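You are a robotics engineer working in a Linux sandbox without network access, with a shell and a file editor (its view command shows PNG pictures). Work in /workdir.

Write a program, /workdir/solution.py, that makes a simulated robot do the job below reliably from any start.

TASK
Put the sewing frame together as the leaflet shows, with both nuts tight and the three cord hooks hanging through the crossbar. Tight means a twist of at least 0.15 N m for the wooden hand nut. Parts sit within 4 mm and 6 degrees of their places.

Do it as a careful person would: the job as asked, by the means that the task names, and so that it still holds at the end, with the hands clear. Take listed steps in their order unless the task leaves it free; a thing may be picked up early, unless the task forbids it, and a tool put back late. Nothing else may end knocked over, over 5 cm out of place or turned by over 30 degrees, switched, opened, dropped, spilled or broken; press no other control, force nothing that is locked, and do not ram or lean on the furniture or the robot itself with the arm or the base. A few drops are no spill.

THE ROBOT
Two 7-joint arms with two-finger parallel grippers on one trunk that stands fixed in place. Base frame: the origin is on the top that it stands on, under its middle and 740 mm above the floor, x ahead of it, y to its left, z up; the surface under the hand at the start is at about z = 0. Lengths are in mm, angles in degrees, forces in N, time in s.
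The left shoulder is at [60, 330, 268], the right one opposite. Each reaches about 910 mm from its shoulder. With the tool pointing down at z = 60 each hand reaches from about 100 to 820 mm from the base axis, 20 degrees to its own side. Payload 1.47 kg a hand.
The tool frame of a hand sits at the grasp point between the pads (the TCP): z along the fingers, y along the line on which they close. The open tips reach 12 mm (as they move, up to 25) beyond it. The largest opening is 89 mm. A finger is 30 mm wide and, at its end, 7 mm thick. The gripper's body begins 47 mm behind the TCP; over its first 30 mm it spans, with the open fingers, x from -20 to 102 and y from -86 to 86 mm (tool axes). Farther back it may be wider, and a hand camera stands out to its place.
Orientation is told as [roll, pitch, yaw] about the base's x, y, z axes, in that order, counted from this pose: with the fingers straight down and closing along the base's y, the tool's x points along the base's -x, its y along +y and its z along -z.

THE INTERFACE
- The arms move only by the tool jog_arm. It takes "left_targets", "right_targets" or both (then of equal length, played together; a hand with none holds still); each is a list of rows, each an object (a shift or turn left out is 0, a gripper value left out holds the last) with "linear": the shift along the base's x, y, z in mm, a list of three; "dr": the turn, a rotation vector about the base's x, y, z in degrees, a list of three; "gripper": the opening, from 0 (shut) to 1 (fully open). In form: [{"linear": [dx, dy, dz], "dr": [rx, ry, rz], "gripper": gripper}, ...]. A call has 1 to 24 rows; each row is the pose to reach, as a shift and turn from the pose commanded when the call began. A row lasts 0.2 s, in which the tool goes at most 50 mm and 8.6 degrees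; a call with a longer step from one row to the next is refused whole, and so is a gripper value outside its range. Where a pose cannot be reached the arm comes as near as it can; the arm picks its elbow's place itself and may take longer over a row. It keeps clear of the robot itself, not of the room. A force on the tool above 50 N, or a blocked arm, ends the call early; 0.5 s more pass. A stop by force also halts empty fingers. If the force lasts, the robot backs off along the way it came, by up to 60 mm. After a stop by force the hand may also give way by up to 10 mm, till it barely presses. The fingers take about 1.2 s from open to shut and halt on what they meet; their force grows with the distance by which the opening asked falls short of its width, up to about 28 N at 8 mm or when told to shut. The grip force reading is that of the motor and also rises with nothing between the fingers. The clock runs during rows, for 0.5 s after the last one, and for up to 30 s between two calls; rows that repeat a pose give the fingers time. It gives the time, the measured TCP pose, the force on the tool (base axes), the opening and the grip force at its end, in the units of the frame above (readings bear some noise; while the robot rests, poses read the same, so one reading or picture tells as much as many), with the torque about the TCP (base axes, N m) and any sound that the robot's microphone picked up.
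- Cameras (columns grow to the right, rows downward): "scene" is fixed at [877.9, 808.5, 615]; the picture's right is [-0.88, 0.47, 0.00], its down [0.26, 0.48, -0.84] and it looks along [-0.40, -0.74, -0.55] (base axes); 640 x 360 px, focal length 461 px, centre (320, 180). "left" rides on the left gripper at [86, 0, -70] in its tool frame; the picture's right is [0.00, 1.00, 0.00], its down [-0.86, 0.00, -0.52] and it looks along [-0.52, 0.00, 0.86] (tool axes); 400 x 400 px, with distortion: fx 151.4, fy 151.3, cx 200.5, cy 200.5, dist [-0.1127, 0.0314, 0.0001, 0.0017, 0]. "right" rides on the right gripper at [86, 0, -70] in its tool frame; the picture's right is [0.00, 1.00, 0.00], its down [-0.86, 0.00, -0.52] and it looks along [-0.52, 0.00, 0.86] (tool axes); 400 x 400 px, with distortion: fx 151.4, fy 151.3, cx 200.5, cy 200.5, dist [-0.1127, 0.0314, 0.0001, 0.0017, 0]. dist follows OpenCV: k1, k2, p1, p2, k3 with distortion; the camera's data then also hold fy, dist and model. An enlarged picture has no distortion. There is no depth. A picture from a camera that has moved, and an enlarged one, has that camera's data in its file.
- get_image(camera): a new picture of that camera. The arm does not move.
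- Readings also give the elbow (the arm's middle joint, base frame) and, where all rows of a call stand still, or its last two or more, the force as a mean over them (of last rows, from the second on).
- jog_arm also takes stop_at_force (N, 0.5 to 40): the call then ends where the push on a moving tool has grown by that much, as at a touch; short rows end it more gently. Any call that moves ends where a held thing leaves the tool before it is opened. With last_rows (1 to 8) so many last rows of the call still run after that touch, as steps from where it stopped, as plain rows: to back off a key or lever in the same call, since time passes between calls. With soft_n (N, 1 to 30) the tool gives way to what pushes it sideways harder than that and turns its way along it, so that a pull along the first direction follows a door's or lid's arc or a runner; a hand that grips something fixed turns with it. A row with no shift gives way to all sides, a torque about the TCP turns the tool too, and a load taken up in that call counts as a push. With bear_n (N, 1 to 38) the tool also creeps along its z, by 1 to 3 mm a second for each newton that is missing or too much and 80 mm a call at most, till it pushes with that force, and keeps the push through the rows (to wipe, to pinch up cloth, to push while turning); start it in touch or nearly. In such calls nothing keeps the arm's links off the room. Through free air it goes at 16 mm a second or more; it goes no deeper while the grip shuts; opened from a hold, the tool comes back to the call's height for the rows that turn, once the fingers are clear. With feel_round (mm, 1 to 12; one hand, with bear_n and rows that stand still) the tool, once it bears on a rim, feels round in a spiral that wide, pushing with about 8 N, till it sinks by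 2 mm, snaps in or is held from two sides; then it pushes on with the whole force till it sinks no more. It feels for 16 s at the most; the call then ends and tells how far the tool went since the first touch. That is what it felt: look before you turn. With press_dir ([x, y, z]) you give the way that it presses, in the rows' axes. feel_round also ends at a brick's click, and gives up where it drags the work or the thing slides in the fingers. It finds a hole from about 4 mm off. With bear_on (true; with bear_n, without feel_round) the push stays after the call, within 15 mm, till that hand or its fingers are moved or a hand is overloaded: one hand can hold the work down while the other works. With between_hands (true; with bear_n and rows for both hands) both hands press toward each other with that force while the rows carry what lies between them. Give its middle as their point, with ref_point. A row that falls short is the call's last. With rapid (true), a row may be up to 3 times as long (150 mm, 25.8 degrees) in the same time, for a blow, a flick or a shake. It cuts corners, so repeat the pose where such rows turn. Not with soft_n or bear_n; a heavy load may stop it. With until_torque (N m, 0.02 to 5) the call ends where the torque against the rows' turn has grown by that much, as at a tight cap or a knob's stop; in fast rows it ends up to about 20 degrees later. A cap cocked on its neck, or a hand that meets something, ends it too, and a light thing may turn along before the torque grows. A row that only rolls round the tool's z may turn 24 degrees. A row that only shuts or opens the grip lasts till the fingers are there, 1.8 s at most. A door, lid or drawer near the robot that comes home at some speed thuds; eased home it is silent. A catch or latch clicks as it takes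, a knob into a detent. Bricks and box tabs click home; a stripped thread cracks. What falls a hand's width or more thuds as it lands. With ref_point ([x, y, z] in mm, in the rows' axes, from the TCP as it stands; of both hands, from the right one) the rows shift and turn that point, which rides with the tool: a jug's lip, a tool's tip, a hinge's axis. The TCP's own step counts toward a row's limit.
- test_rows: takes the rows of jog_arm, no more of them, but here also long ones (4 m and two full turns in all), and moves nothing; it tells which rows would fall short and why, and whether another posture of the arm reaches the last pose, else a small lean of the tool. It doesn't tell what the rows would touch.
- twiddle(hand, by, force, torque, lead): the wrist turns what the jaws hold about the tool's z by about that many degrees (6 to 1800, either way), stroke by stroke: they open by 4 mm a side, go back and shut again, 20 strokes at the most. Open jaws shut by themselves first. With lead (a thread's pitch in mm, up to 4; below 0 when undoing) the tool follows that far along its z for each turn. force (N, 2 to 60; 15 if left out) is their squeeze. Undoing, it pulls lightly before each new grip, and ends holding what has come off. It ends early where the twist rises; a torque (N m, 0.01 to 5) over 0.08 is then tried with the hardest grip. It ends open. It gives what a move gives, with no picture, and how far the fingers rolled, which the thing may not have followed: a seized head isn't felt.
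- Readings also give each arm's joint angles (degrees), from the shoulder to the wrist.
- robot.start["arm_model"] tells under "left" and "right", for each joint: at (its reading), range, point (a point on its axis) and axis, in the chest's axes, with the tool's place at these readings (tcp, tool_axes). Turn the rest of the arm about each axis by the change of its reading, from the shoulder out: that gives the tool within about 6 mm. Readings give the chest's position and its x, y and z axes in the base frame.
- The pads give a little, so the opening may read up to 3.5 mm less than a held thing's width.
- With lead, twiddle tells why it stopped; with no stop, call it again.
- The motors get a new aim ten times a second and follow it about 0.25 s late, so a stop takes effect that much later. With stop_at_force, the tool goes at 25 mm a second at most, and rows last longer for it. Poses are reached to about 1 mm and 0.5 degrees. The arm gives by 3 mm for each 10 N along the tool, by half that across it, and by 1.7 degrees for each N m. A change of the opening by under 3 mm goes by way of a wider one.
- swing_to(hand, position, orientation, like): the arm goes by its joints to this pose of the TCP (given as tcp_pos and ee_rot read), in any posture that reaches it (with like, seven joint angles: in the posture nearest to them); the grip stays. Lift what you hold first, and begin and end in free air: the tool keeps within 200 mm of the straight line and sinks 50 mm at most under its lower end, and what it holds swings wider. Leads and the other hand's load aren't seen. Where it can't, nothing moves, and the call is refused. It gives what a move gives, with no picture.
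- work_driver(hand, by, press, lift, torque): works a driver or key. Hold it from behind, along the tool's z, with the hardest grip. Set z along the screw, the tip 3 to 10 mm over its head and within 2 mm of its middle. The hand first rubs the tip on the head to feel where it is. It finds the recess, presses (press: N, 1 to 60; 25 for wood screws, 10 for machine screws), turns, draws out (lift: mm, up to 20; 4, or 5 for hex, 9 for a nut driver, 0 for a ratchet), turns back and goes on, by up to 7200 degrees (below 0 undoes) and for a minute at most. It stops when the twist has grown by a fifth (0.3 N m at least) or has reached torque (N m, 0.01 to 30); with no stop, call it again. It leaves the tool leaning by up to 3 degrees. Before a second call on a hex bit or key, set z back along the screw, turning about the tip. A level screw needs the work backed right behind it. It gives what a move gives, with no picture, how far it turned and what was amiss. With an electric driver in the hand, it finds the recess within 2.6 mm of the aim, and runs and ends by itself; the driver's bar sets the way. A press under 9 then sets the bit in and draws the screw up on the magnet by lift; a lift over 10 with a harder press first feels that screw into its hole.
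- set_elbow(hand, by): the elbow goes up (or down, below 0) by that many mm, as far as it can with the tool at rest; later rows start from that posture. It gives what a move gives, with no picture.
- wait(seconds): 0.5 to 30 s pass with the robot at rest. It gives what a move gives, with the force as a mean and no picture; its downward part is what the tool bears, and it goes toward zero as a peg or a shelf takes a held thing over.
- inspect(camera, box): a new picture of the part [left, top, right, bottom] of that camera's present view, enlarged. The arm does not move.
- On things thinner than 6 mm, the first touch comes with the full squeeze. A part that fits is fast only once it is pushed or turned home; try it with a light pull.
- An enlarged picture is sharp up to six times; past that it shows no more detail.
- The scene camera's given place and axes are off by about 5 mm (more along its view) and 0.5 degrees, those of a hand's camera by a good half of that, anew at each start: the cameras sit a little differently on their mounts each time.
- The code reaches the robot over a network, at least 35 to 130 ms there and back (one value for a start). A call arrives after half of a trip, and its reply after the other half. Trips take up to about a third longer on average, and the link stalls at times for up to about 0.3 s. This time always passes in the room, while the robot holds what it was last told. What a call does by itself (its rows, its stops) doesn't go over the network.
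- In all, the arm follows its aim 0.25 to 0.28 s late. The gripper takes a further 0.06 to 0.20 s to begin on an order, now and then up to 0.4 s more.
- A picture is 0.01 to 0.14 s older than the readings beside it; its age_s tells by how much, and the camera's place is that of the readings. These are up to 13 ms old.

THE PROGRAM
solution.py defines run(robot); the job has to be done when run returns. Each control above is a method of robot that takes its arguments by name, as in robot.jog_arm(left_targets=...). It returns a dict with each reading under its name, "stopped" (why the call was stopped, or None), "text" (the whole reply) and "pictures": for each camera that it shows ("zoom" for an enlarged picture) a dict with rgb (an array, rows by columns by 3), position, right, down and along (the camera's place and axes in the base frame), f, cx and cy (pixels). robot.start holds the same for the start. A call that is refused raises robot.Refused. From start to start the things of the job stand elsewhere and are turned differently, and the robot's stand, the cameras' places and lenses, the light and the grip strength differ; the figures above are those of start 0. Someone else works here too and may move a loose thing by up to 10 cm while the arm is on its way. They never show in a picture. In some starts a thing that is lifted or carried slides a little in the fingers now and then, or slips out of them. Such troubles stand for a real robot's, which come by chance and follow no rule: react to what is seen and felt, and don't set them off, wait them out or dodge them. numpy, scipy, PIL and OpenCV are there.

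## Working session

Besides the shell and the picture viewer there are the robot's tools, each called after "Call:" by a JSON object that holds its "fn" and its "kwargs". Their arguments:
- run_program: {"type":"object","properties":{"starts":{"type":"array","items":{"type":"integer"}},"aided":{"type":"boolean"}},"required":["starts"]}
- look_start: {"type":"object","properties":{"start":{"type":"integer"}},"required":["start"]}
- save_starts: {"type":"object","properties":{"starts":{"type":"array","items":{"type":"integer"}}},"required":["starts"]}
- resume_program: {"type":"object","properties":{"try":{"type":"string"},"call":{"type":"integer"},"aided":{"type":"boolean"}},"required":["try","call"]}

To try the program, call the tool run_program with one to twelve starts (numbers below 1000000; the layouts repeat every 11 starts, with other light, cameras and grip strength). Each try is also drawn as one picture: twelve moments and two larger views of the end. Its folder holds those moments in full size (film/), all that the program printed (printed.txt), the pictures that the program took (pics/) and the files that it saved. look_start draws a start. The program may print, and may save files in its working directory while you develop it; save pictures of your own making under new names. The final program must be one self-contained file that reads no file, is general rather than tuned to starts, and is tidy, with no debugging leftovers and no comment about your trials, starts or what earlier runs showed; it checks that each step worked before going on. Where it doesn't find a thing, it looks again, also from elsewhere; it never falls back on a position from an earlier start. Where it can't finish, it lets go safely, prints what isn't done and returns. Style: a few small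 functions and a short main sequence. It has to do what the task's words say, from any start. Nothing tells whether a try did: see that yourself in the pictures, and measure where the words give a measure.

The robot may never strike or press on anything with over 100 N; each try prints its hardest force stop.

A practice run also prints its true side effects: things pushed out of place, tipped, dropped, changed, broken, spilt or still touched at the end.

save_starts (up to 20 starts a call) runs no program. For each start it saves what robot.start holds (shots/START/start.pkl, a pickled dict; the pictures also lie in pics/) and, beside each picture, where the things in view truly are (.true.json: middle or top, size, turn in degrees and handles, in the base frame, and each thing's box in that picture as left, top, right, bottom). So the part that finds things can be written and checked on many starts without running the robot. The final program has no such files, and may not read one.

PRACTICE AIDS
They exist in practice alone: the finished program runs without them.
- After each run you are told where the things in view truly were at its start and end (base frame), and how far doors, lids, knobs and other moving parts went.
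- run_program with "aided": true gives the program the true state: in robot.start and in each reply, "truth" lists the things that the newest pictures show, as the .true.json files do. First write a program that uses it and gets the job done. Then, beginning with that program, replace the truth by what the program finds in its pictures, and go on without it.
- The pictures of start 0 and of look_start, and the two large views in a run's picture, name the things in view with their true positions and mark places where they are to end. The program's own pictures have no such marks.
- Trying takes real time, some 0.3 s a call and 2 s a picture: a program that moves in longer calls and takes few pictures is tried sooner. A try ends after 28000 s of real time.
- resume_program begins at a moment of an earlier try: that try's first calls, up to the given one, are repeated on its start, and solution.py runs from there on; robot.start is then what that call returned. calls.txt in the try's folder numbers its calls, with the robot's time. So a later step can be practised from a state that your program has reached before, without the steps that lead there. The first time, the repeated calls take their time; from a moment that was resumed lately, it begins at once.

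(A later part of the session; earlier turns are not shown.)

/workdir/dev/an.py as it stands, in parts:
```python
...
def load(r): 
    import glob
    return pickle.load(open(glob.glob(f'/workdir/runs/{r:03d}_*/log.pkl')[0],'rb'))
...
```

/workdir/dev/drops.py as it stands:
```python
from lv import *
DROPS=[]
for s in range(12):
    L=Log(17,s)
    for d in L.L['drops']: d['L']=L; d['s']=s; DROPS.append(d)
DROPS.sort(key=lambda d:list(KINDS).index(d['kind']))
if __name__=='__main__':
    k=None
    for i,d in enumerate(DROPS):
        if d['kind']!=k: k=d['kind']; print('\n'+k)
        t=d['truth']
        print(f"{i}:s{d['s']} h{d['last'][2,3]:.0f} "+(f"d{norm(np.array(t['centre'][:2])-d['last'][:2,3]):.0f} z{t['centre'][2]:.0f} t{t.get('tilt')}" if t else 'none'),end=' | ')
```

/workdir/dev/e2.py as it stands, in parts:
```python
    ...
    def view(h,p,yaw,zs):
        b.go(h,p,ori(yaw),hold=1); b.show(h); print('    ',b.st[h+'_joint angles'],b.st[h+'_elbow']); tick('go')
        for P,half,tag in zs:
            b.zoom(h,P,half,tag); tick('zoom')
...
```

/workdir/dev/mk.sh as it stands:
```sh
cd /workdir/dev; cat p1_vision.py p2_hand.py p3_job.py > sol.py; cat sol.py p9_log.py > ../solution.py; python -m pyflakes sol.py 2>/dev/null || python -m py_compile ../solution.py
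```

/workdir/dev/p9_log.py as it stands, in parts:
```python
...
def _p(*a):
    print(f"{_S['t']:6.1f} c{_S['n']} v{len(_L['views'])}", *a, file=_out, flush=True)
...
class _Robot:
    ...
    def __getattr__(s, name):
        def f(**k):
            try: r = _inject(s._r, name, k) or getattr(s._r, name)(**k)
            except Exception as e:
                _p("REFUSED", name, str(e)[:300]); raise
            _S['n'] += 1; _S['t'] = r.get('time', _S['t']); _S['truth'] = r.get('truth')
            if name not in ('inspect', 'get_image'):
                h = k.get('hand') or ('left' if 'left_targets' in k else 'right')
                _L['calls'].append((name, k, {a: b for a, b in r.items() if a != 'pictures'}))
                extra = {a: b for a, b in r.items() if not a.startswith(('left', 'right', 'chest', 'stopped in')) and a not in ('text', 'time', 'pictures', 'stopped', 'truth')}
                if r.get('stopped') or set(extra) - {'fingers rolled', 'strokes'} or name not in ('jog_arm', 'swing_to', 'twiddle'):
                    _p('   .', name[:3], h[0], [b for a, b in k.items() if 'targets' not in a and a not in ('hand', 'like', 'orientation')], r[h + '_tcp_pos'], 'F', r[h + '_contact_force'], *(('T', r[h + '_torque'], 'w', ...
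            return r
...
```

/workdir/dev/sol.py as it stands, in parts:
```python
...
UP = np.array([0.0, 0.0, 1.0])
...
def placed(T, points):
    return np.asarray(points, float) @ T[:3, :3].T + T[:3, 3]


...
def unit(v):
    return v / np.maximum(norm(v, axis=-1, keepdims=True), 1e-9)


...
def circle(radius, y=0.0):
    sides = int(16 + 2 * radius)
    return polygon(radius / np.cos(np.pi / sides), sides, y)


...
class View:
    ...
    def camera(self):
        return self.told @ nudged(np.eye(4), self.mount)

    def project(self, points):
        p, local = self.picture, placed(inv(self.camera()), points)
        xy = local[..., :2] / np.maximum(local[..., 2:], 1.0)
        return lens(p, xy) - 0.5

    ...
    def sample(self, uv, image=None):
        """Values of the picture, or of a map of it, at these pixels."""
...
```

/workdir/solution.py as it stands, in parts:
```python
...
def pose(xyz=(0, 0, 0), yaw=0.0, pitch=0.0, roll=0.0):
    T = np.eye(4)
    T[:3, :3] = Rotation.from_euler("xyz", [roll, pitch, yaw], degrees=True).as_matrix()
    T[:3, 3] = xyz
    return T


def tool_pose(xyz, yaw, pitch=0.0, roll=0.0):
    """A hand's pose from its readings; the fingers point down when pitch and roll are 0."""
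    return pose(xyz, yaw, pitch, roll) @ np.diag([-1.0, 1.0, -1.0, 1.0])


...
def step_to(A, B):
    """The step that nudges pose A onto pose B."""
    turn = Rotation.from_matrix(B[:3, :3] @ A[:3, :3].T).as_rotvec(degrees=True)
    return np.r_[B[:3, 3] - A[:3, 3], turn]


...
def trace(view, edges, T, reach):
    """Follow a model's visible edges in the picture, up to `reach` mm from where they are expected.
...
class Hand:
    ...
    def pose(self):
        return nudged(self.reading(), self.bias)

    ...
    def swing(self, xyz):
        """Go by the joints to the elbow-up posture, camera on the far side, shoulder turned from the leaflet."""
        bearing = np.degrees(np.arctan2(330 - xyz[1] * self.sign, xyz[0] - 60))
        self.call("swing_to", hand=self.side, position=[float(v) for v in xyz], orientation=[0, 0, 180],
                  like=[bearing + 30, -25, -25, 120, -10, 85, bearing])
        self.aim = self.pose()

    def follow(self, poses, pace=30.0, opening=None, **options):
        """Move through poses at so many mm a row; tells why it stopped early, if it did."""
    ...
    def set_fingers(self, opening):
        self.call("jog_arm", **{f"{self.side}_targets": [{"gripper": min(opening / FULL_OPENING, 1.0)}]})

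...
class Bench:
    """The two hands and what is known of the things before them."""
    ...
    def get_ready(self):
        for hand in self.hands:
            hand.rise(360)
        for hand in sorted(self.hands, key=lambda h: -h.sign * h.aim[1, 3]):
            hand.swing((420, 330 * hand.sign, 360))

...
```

View /workdir/v/a.png

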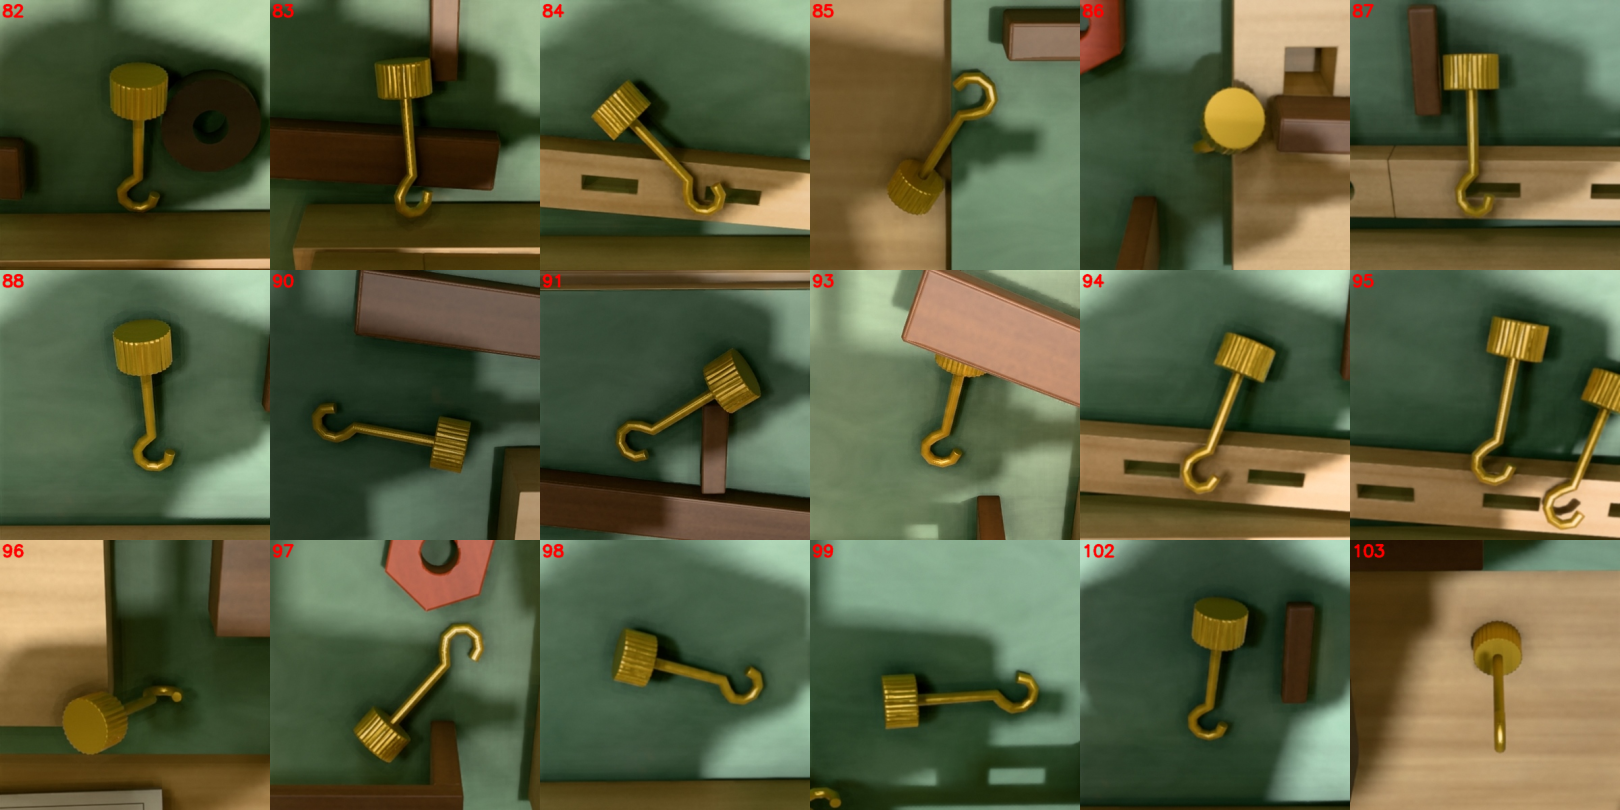

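```bash
cd /workdir/runs; for f in 00[89]_*/trace.txt 01[0-6]_*/trace.txt; do [ -f $f ] && grep -H -B3 -i "slipped out" $f | cut -c1-230; done 2>/dev/null | head -40; grep -l -i "slip" 0*/printed.txt
```

```text
014_start6/trace.txt-  98.3 c49 v29 ==== fence strip 0
014_start6/trace.txt- 103.7 c51 v30 sight l fence strip 15 [538.6 271.2  12. ] 0.1
014_start6/trace.txt- 106.9 c53 v31 sight l fence strip 10 [538.7 271.   12. ] 0.1
014_start6/trace.txt: 117.0 c59 v31 TROUBLE the fence strip slipped out of the fingers
--
014_start6/trace.txt-    self.check_hold()
014_start6/trace.txt-    ~~~~~~~~~~~~~~~^^
014_start6/trace.txt-  File "solution.py", line 553, in check_hold
014_start6/trace.txt:    raise Trouble(f"the {part.kind.name} slipped out of the fingers")
014_start6/trace.txt:<run_path>.Trouble: the fence strip slipped out of the fingers
014_start7/trace.txt- 100.8 c51 v30 sight l fence strip 15 [538.6 171.6  12. ] 0.2
014_start7/trace.txt- 103.6 c53 v31 sight l fence strip 10 [538.5 171.4  12. ] 0.2
014_start7/trace.txt- 109.0 c56 v31    . jog l [] [520.5, 82.4, 113.5] F [-2.0, -2.2, 0.6] stopped in row 7 (left hand): the held thing left the tool; the commanded pose is now the measured one 
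014_start7/trace.txt: 109.0 c56 v31 TROUBLE the fence strip slipped out of the fingers
015_start6/trace.txt- 208.2 c120 v50 sight r frame bed 8 [398.2  25.7  12. ] 0.2
015_start6/trace.txt- 208.2 c123 v53 grasp upright 0.66 moved [-0.4 -0.3 -1.3  0.1 -0.1  1.1] w 11.7 yaw -1.2 TRUE-est [-0.9  0.8 -1.2] yaw 0.0 tilt 0
015_start6/trace.txt- 212.2 c124 v53    . jog r [] [433.8, -85.1, 251.6] F [0.0, -0.3, -0.1] stopped in row 6 (right hand): the held thing left the tool; the commanded pose is now the measured one 
015_start6/trace.txt: 213.8 c125 v53 TROUBLE the upright slipped out of the fingers
013_start1/printed.txt
014_start6/printed.txt
014_start7/printed.txt
015_start6/printed.txt
018_start41/printed.txt
```

```bash
cd /workdir/runs/018_start41; ls film; python - <<'E'
import cv2,glob,numpy as np
fs=sorted(glob.glob('/workdir/runs/018_start41/film/*'))
a=cv2.imread(fs[0]); b=cv2.imread(fs[6]); print(a.shape)
c=cv2.imread('/workdir/start0/pics/000_scene.png')
ims=[cv2.resize(x[0:220,100:400],None,fx=2,fy=2,interpolation=cv2.INTER_CUBIC) for x in (a,b)]
cv2.imwrite('/workdir/v/a.png',np.hstack(ims))
E
```

```text
00_0s.png
01_29s.png
02_79s.png
03_106s.png
04_156s.png
05_202s.png
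06_280s.png
07_354s.png
08_502s.png
09_631s.png
10_831s.png
11_905s.png
(400, 640, 3)
```

View /workdir/v/a.png

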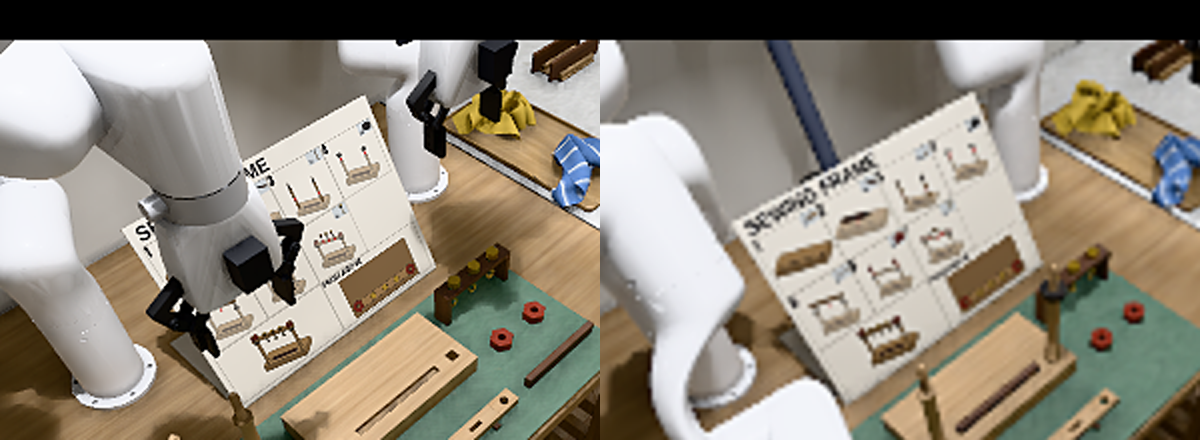

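```bash
cd /workdir/dev; cat > p8_kin.py <<'E'

def _lab(robot):
    bench = Bench(robot); bench.get_ready()
    L, R = bench.hands
    def shot(tag, *cams):
        for c in cams:
            r = robot.get_image(camera=c) if c != 'scene' else robot.inspect(camera='scene', box=[140, 0, 500, 200])
            p = r['pictures'].get(c) or r['pictures']['zoom']
            cv2.imwrite(f'k_{tag}_{c}.png', p['rgb'][..., ::-1]); pickle.dump(p, open(f'k_{tag}_{c}.pkl', 'wb'))
    def tilted(h, xyz, yaw, a=45): return pose(xyz, roll=-a * h.sign) @ tool_pose((0, 0, 0), yaw)
    def st(tag): _p(tag, *[(h.side[0], np.array(h['joint angles']).round(), np.array(h['elbow']).round(), norm(step_to(h.aim, h.pose())).round(1)) for h in (L, R)])
    def go(h, T, **k):
        s = h.follow([T], **k)
        if s: _p('STOP', h.side, s)
    R.set_fingers(30); L.set_fingers(30)
    # outline pictures of the right hand
    go(R, tool_pose((450, -100, 330), 180)); go(L, tilted(L, (450, 150, 450), 180, 80)); st('outline'); shot('o180', 'left'); pickle.dump(R.pose(), open('k_o180_pose.pkl', 'wb'))
    go(R, tool_pose((450, -100, 330), 270)); shot('o270', 'left'); pickle.dump(R.pose(), open('k_o270_pose.pkl', 'wb'))
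    go(R, tool_pose((450, -100, 330), 180))
    for h in (L, R): go(h, tool_pose((420, 330 * h.sign, 360), 180)); h.swing((420, 330 * h.sign, 360))
    for giver, taker in ((L, R), (R, L)):
        for gy, ty, s, dx in [(180, 180, 25, 85), (90, 180, 105, 0), (270, 180, 105, 0), (90, 180, 44, 0), (270, 180, 44, 0), (90, 90, 44, 0), (270, 90, 44, 0), (90, 270, 44, 0), (270, 270, 44, 0)]:
            c = np.array([450., 0, 380]); tag = f'{giver.side[0]}{gy}_{ty}_{s}'
            Gv = tilted(giver, c - (dx / 2, 0, 0), gy) @ pose((0, 0, -18 if not dx else -25)); Tk = tilted(taker, c + (dx / 2, 0, 0), ty) @ pose((0, 0, -s))
            go(giver, tool_pose((430, 200 * giver.sign, 400), gy)); go(giver, Gv)
            go(taker, tool_pose((430, 300 * taker.sign, 450), ty)); go(taker, Tk @ pose((0, 0, -90)))
            r = robot.test_rows(**{taker.side + '_targets': [{'linear': (Tk[:3, 2] * d).tolist()} for d in (30, 50, 70, 80, 90, 100, 110)]})
            _p(tag, r['text'][:400])
            s_ = taker.follow([Tk], 4, stop_at_force=5); _p('   ->', s_ and s_[:200], step_to(Tk, taker.pose()), step_to(Gv, giver.pose())); st('   ')
            shot(tag, 'scene', 'left', 'right')
            taker.aim = taker.pose(); go(taker, taker.aim @ pose((0, 0, -90))); go(taker, tool_pose((430, 300 * taker.sign, 450), ty)); go(giver, tool_pose((430, 200 * giver.sign, 400), gy))
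            for h in (L, R): go(h, tool_pose((420, 330 * h.sign, 360), 180)); h.swing((420, 330 * h.sign, 360))
_run = _lab
E
sh mk.sh; cat p8_kin.py >> ../solution.py; python -m py_compile ../solution.py
```

```text
(no output)
```

Call:
{"fn": "run_program", "kwargs": {"starts": [0], "aided": true}}

```text
start 0: the program ran to its end; ended at 37 s after 21 calls; force stops 0; side effects: none; picture: runs/019_start0/film.png
truly, at the start (base frame, mm): upright middle [388.0, -158.0, 121.0], turned 90.0 degrees; upright middle [388.0, -78.0, 121.0], turned 90.0 degrees; collar middle [513.0, -158.0, 18.0], turned 90.0 degrees; collar middle [513.0, -78.0, 18.0], turned 90.0 degrees; crossbar middle [538.0, 127.0, 27.0], turned 90.0 degrees; cord hook middle [353.0, 327.0, 57.0], turned 90.0 degrees; cord hook middle [353.0, 372.0, 57.0], turned 90.0 degrees; cord hook middle [353.0, 417.0, 57.0], turned 90.0 degrees; fence strip middle [538.0, 372.0, 23.0], turned 90.0 degrees; wooden hand nut middle [453.0, 332.0, 20.0], turned 90.0 degrees; wooden hand nut middle [453.0, 412.0, 20.0], turned 90.0 degrees; frame bed middle [398.0, 127.0, 30.0], turned 90.0 degrees; green work board middle [448.0, 127.0, 38.0], turned 90.0 degrees; leaflet middle [180.0, 4.0, 133.0], turned 90.0 degrees
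truly, at the end (base frame, mm): upright middle [388.0, -158.0, 121.0], turned 90.0 degrees; upright middle [388.0, -78.0, 121.0], turned 90.0 degrees; collar middle [513.0, -158.0, 18.0], turned 90.0 degrees; collar middle [513.0, -78.0, 18.0], turned 90.0 degrees; crossbar middle [538.0, 127.0, 27.0], turned 90.0 degrees; cord hook middle [353.0, 327.0, 57.0], turned 90.0 degrees; cord hook middle [353.0, 372.0, 57.0], turned 90.0 degrees; cord hook middle [353.0, 417.0, 57.0], turned 90.0 degrees; fence strip middle [538.0, 372.0, 23.0], turned 90.0 degrees; wooden hand nut middle [453.0, 332.0, 20.0], turned 90.0 degrees; wooden hand nut middle [453.0, 412.0, 20.0], turned 90.0 degrees; frame bed middle [398.0, 127.0, 30.0], turned 90.0 degrees; leaflet middle [180.0, 4.0, 133.0], turned 90.0 degrees; green work board middle [448.0, 127.0, 38.0], turned 90.0 degrees
                                                        ~^^^^^^^^^^^^^^^^
KeyError: 'right_tcp_pos'

end 36.9
```

```bash
cd /workdir; cp dev/sol.py solution.py; cut -c1-330 runs/019_start0/trace.txt | sed 's/array//g; s/np.float64//g; s/  */ /g' | head -80
```

```text
 18.4 c8 v0 outline ('l', ([ 37., -20., -39., 125., 68., 84., -18.]), ([ 34., 395., 555.]), (2.8)) ('r', ([ 31., -6., -0., 107., 0., 79., 30.]), ([ 79., -316., 563.]), (2.4))
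 36.9 c21 v0 Traceback (most recent call last):
 File "solution.py", line 1310, in run
 try: _run(_Robot(robot))
 ~~~~^^^^^^^^^^^^^^^
 File "solution.py", line 1340, in _lab
 r = robot.test_rows(**{taker.side + '_targets': [{'linear': (Tk[:3, 2] * d).tolist()} for d in (30, 50, 70, 80, 90, 100, 110)]})
 File "solution.py", line 1256, in f
 _p(' .', name[:3], h[0], [b for a, b in k.items() if 'targets' not in a and a not in ('hand', 'like', 'orientation')], r[h + '_tcp_pos'], 'F', r[h + '_contact_force'], *(('T', r[h + '_torque'], 'w', r[h + '_width']) if name != 'jog_arm' else ()), '' if 'as much as was asked' in str(r.get('stopped')) else str(r.get('stopped
 ~^^^^^^^^^^^^^^^^
KeyError: 'right_tcp_pos'

 36.9 c21 v0 end cpu 0.06566198200000001
```

```bash
cd /workdir/dev; sed -i "s/if name not in ('inspect', 'get_image'):/if name not in ('inspect', 'get_image', 'test_rows'):/" p9_log.py; sh mk.sh; cat p8_kin.py >> ../solution.py
cat > tr.sh <<'E'
#!/bin/sh
# tr.sh RUN START [width]
cut -c1-${3:-260} /workdir/runs/$(printf %03d $1)_start$2/trace.txt | sed 's/array//g; s/np.float64//g; s/  */ /g'
E
chmod +x tr.sh
```

```text
(no output)
```

Call:
{"fn": "run_program", "kwargs": {"starts": [0], "aided": true}}

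```text
start 0: the program ran to its end; ended at 536 s after 304 calls; force stops 0; side effects: none; picture: runs/020_start0/film.png
truly, at the start (base frame, mm): upright middle [388.0, -158.0, 121.0], turned 90.0 degrees; upright middle [388.0, -78.0, 121.0], turned 90.0 degrees; collar middle [513.0, -158.0, 18.0], turned 90.0 degrees; collar middle [513.0, -78.0, 18.0], turned 90.0 degrees; crossbar middle [538.0, 127.0, 27.0], turned 90.0 degrees; cord hook middle [353.0, 327.0, 57.0], turned 90.0 degrees; cord hook middle [353.0, 372.0, 57.0], turned 90.0 degrees; cord hook middle [353.0, 417.0, 57.0], turned 90.0 degrees; fence strip middle [538.0, 372.0, 23.0], turned 90.0 degrees; wooden hand nut middle [453.0, 332.0, 20.0], turned 90.0 degrees; wooden hand nut middle [453.0, 412.0, 20.0], turned 90.0 degrees; frame bed middle [398.0, 127.0, 30.0], turned 90.0 degrees; green work board middle [448.0, 127.0, 38.0], turned 90.0 degrees; leaflet middle [180.0, 4.0, 133.0], turned 90.0 degrees
truly, at the end (base frame, mm): upright middle [388.0, -158.0, 121.0], turned 90.0 degrees; upright middle [388.0, -78.0, 121.0], turned 90.0 degrees; collar middle [513.0, -158.0, 18.0], turned 90.0 degrees; collar middle [513.0, -78.0, 18.0], turned 90.0 degrees; crossbar middle [538.0, 127.0, 27.0], turned 90.0 degrees; cord hook middle [353.0, 327.0, 57.0], turned 90.0 degrees; cord hook middle [353.0, 372.0, 57.0], turned 90.0 degrees; cord hook middle [353.0, 417.0, 57.0], turned 90.0 degrees; fence strip middle [538.0, 372.0, 23.0], turned 90.0 degrees; wooden hand nut middle [453.0, 332.0, 20.0], turned 90.0 degrees; wooden hand nut middle [453.0, 412.0, 20.0], turned 90.0 degrees; frame bed middle [398.0, 127.0, 30.0], turned 90.0 degrees; green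 work board middle [448.0, 127.0, 38.0], turned 90.0 degrees
end 536.4
```

```bash
cd /workdir; cp dev/sol.py solution.py; dev/tr.sh 20 0 330 | grep -v "\. jog" | cut -c10-250 | head -70
```

```text
v0 outline ('l', ([ 37., -20., -39., 125., 69., 84., -19.]), ([ 31., 392., 557.]), (2.1)) ('r', ([ 31., -5., -0., 106., -0., 79., 31.]), ([ 81., -318., 568.]), (1.6))
 v0 l180_180_25 every row is in reach
 v0 -> None [-0.5 1.4 0.2 0. -0.1 0.1] [ 1.2 -2.4 0.9 0.4 -0.2 0.3]
 v0 ('l', ([ 38., -20., -10., 122., 41., 60., 13.]), ([ 24., 368., 562.]), (2.9)) ('r', ([ 30., -4., -9., 107., 45., 66., 6.]), ([ 90., -323., 565.]), (1.5))
 v0 l90_180_105 every row is in reach
 v0 -> None [ 0.4 0.5 -0.2 -0.1 -0.2 0.2] [-2.1 -0.1 -1.5 0.5 -0. -0.1]
 v0 ('l', ([ 52., -14., -24., 116., 39., 60., -79.]), ([ 63., 361., 563.]), (2.6)) ('r', ([ 32., -15., -15., 108., 40., 75., 10.]), ([ 41., -356., 564.]), (0.8))
 v0 l270_180_105 every row is in reach
 v0 -> None [ 0.1 -0.2 -0. -0. 0.1 0.4] [-1.7 0.2 -2.1 0.6 0.2 0.3]
 v0 ('l', ([ 19., -12., 4., 116., 46., 64., 97.]), ([ 50., 332., 567.]), (2.8)) ('r', ([ 29., -15., -13., 108., 41., 76., 9.]), ([ 44., -353., 562.]), (0.5))
9 v0 l90_180_44 every row is in reach
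0 v0 -> None [-0.2 -0.1 -0.3 0. -0.1 0.3] [-0.2 1.8 0.3 0.4 -0.3 -0.2]
0 v0 ('l', ([ 52., -14., -25., 116., 39., 60., -79.]), ([ 64., 359., 562.]), (1.9)) ('r', ([ 34., -13., -12., 114., 43., 66., 9.]), ([ 52., -349., 562.]), (0.5))
5 v0 l270_180_44 every row is in reach
6 v0 -> None [-0.7 -0.3 0.4 -0.1 -0. 0.3] [ 2.4 -0.7 -3.2 -0.1 0.4 -0.1]
6 v0 ('l', ([ 19., -11., 4., 115., 47., 64., 96.]), ([ 58., 328., 566.]), (4.1)) ('r', ([ 32., -13., -10., 114., 43., 67., 8.]), ([ 50., -348., 568.]), (0.9))
01 v0 l90_90_44 every row is in reach
02 v0 -> None [-1.3 -0.1 0.8 0.2 0.1 0.3] [1. 3.7 1.6 0.3 0.1 0.4]
02 v0 ('l', ([ 49., -13., -23., 116., 40., 61., -79.]), ([ 65., 357., 563.]), (4.1)) ('r', ([ 17., -13., 3., 114., 46., 69., 96.]), ([ 45., -334., 565.]), (1.6))
17 v0 l270_90_44 every row is in reach
18 v0 -> None [ 0.9 -0.1 -0.8 0.1 -0. -0.1] [-1.5 2.2 -0.4 0.4 -0.1 -0.1]
18 v0 ('l', ([ 19., -12., 4., 115., 46., 65., 96.]), ([ 49., 329., 567.]), (2.7)) ('r', ([ 17., -13., 3., 114., 46., 69., 96.]), ([ 47., -331., 566.]), (1.2))
33 v0 l90_270_44 every row is in reach
34 v0 -> None [ 0. -0.4 -0.3 -0.1 -0.2 0.3] [-1.1 -0.1 -3.4 0.3 -0.3 -0.2]
34 v0 ('l', ([ 52., -13., -25., 116., 40., 60., -80.]), ([ 63., 360., 564.]), (3.6)) ('r', ([ 50., -15., -25., 114., 38., 64., -79.]), ([ 57., -367., 562.]), (0.6))
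49 v0 l270_270_44 every row is in reach
50 v0 -> None [ 0.4 -1. -1.1 -0.3 0.1 0.1] [-1.2 -0.1 -2.8 0.3 -0.1 0.1]
50 v0 ('l', ([ 19., -12., 4., 116., 47., 64., 96.]), ([ 49., 331., 568.]), (3.1)) ('r', ([ 52., -15., -27., 114., 38., 64., -78.]), ([ 62., -366., 561.]), (1.6))
65 v0 r180_180_25 every row is in reach
66 v0 -> None [-0.8 0.4 -1.3 0. 0.1 -0. ] [ 1.4 0.6 0.7 -0.3 -0.2 -0. ]
66 v0 ('l', ([ 31., -5., -10., 107., 45., 66., 6.]), ([ 89., 323., 562.]), (1.6)) ('r', ([ 37., -20., -10., 122., 41., 61., 12.]), ([ 23., -369., 561.]), (1.7))
81 v0 r90_180_105 every row is in reach
82 v0 -> None [ 0.4 -1. 0.2 0.3 -0.1 -0.4] [-0.8 -1.3 1.7 -0.4 0.2 -0.5]
82 v0 ('l', ([ 31., -15., -15., 108., 40., 76., 10.]), ([ 42., 355., 566.]), (1.2)) ('r', ([ 19., -12., 4., 115., 46., 65., 97.]), ([ 49., -329., 568.]), (2.3))
97 v0 r270_180_105 every row is in reach
98 v0 -> None [-0.4 -0.5 -0.5 0.4 0.3 -0.2] [ 0.4 0.1 -2.1 0. -0.1 0.1]
98 v0 ('l', ([ 29., -15., -13., 108., 41., 76., 10.]), ([ 44., 353., 567.]), (1.0)) ('r', ([ 50., -13., -23., 116., 41., 60., -80.]), ([ 62., -359., 565.]), (2.2))
13 v0 r90_180_44 every row is in reach
14 v0 -> None [-0.1 -0.4 0.4 0.2 -0.3 0.3] [-1.3 -2.5 -0.3 -0.5 -0.1 -0.2]
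14 v0 ('l', ([ 34., -14., -11., 114., 42., 66., 9.]), ([ 52., 352., 565.]), (0.7)) ('r', ([ 19., -12., 4., 116., 46., 65., 97.]), ([ 47., -329., 564.]), (2.9))
29 v0 r270_180_44 every row is in reach
30 v0 -> None [ 0.1 1. 0.4 -0. 0.2 0.1] [ 0. 0. -0.6 0. -0.1 0. ]
30 v0 ('l', ([ 32., -13., -10., 114., 43., 67., 9.]), ([ 50., 349., 566.]), (1.1)) ('r', ([ 50., -13., -23., 116., 40., 60., -80.]), ([ 63., -356., 563.]), (0.6))
45 v0 r90_90_44 every row is in reach
46 v0 -> None [0.7 0.7 0.3 0.3 0.3 0.3] [ 0.4 -1.3 1. -0.2 -0.1 0. ]
46 v0 ('l', ([ 51., -15., -26., 114., 38., 64., -78.]), ([ 61., 367., 565.]), (1.1)) ('r', ([ 20., -12., 3., 115., 47., 65., 97.]), ([ 52., -330., 566.]), (1.7))
61 v0 r270_90_44 every row is in reach
62 v0 -> None [ 0.4 -1.1 0.2 0.4 -0.4 -0.2] [-1.1 1.4 -0.8 -0.1 -0.1 -0.4]
62 v0 ('l', ([ 52., -15., -26., 114., 38., 63., -78.]), ([ 61., 369., 562.]), (1.3)) ('r', ([ 50., -13., -23., 116., 40., 60., -79.]), ([ 65., -357., 567.]), (2.0))
77 v0 r90_270_44 every row is in reach
78 v0 -> None [-0.1 -0.6 0.9 0. 0.2 -0.3] [-0.2 0.9 2.1 -0.5 0. -0.6]
78 v0 ('l', ([ 18., -13., 2., 113., 46., 69., 97.]), ([ 45., 332., 562.]), (1.1)) ('r', ([ 19., -12., 4., 115., 46., 64., 98.]), ([ 50., -330., 568.]), (2.4))
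93 v0 r270_270_44 every row is in reach
94 v0 -> None [-0.7 0.1 0.1 0.5 0.1 0.3] [-1.3 0.8 -1.1 0.1 0.1 -0. ]
94 v0 ('l', ([ 17., -13., 3., 114., 46., 68., 97.]), ([ 43., 331., 564.]), (0.9)) ('r', ([ 50., -13., -23., 116., 40., 60., -80.]), ([ 64., -361., 564.]), (1.9))
04 v0 end cpu 1.4490956709999998
```

```bash
cd /workdir/runs/020_start0; python - <<'E'
import cv2,numpy as np
r=lambda n: cv2.resize(cv2.imread(f'k_{n}.png'),(400,400))
rows=[['o180_left','o270_left','l180_180_25_left','l180_180_25_right'],['l90_180_44_left','l90_180_44_right','l270_180_44_left','l270_180_44_right']]
a=np.vstack([np.hstack([r(n) for n in row]) for row in rows])
s=np.hstack([cv2.resize(cv2.imread(f'k_{n}_scene.png'),(533,296)) for n in ['l180_180_25','l90_180_44','l270_180_44']])
cv2.imwrite('/workdir/v/a.png',np.vstack([a,np.pad(s,((0,0),(0,1),(0,0)))]))
E
```

```text
(no output)
```

View /workdir/v/a.png

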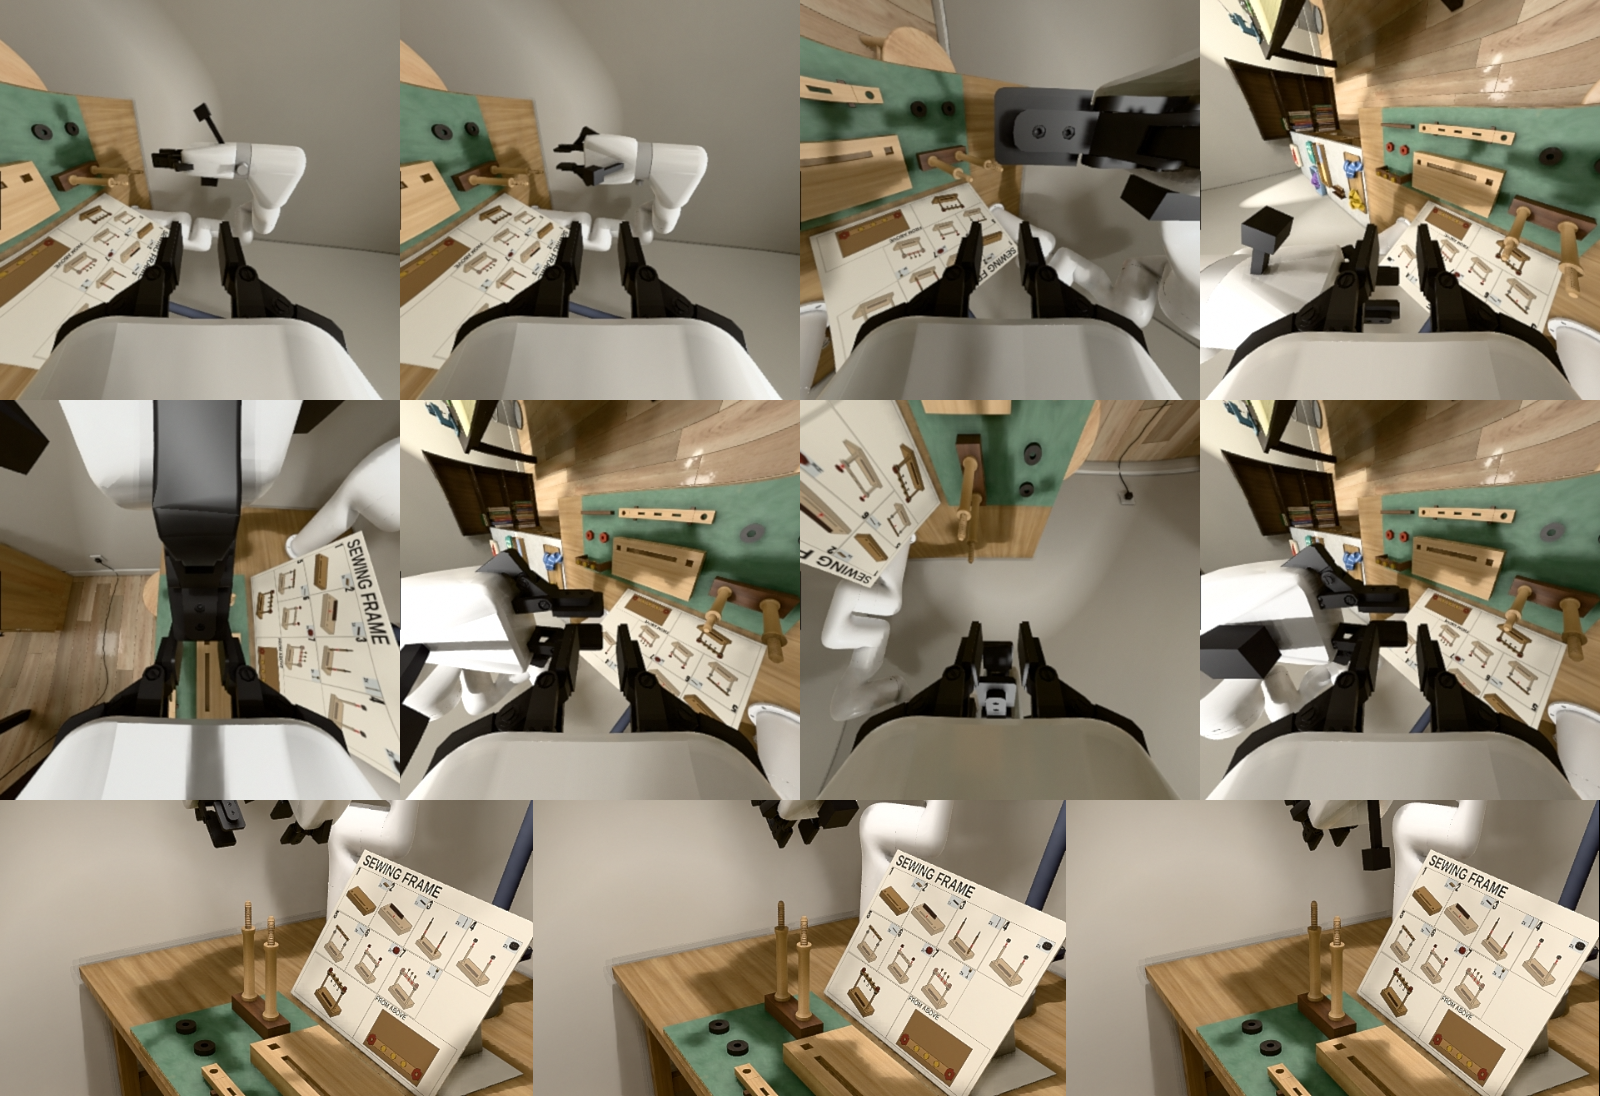

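```bash
cd /workdir/dev; export OMP_NUM_THREADS=1; python - <<'E'
from drops import *
R=pickle.load(open('truthfit.pkl','rb'))
# unrolled side views of lying uprights, to read off the profile
ims=[]
for i in (72,73,77,81):
    d=DROPS[i]; T=R[i][1]
    for j in d['near'][1:2]:
        v=d['L'].view(j); eye=v.camera()[:3,3]; ax=T[:3,2]; side=unit(np.cross(ax,eye-placed(T,UP*100)))
        s,r=np.meshgrid(np.arange(-10,220,1/6),np.arange(-20,20,1/6))
        P=T[:3,3]+s[...,None]*ax+r[...,None]*side
        im=np.clip(v.sample(v.project(P))*1.3,0,255).astype(np.uint8).copy()
        for k in range(0,220,10): cv2.line(im,((k+10)*6,0),((k+10)*6,14 if k%50 else 30),(255,0,0),1)
        for k in (-14,-12,-9.5,-6,6,9.5,12,14):
            for x in range(0,1380,30): cv2.circle(im,(x,int((k+20)*6)),1,(0,0,255),-1)
        ims.append(im)
cv2.imwrite('/workdir/v/a.png',np.vstack(ims)[...,::-1])
E
```

```text
(no output)
```

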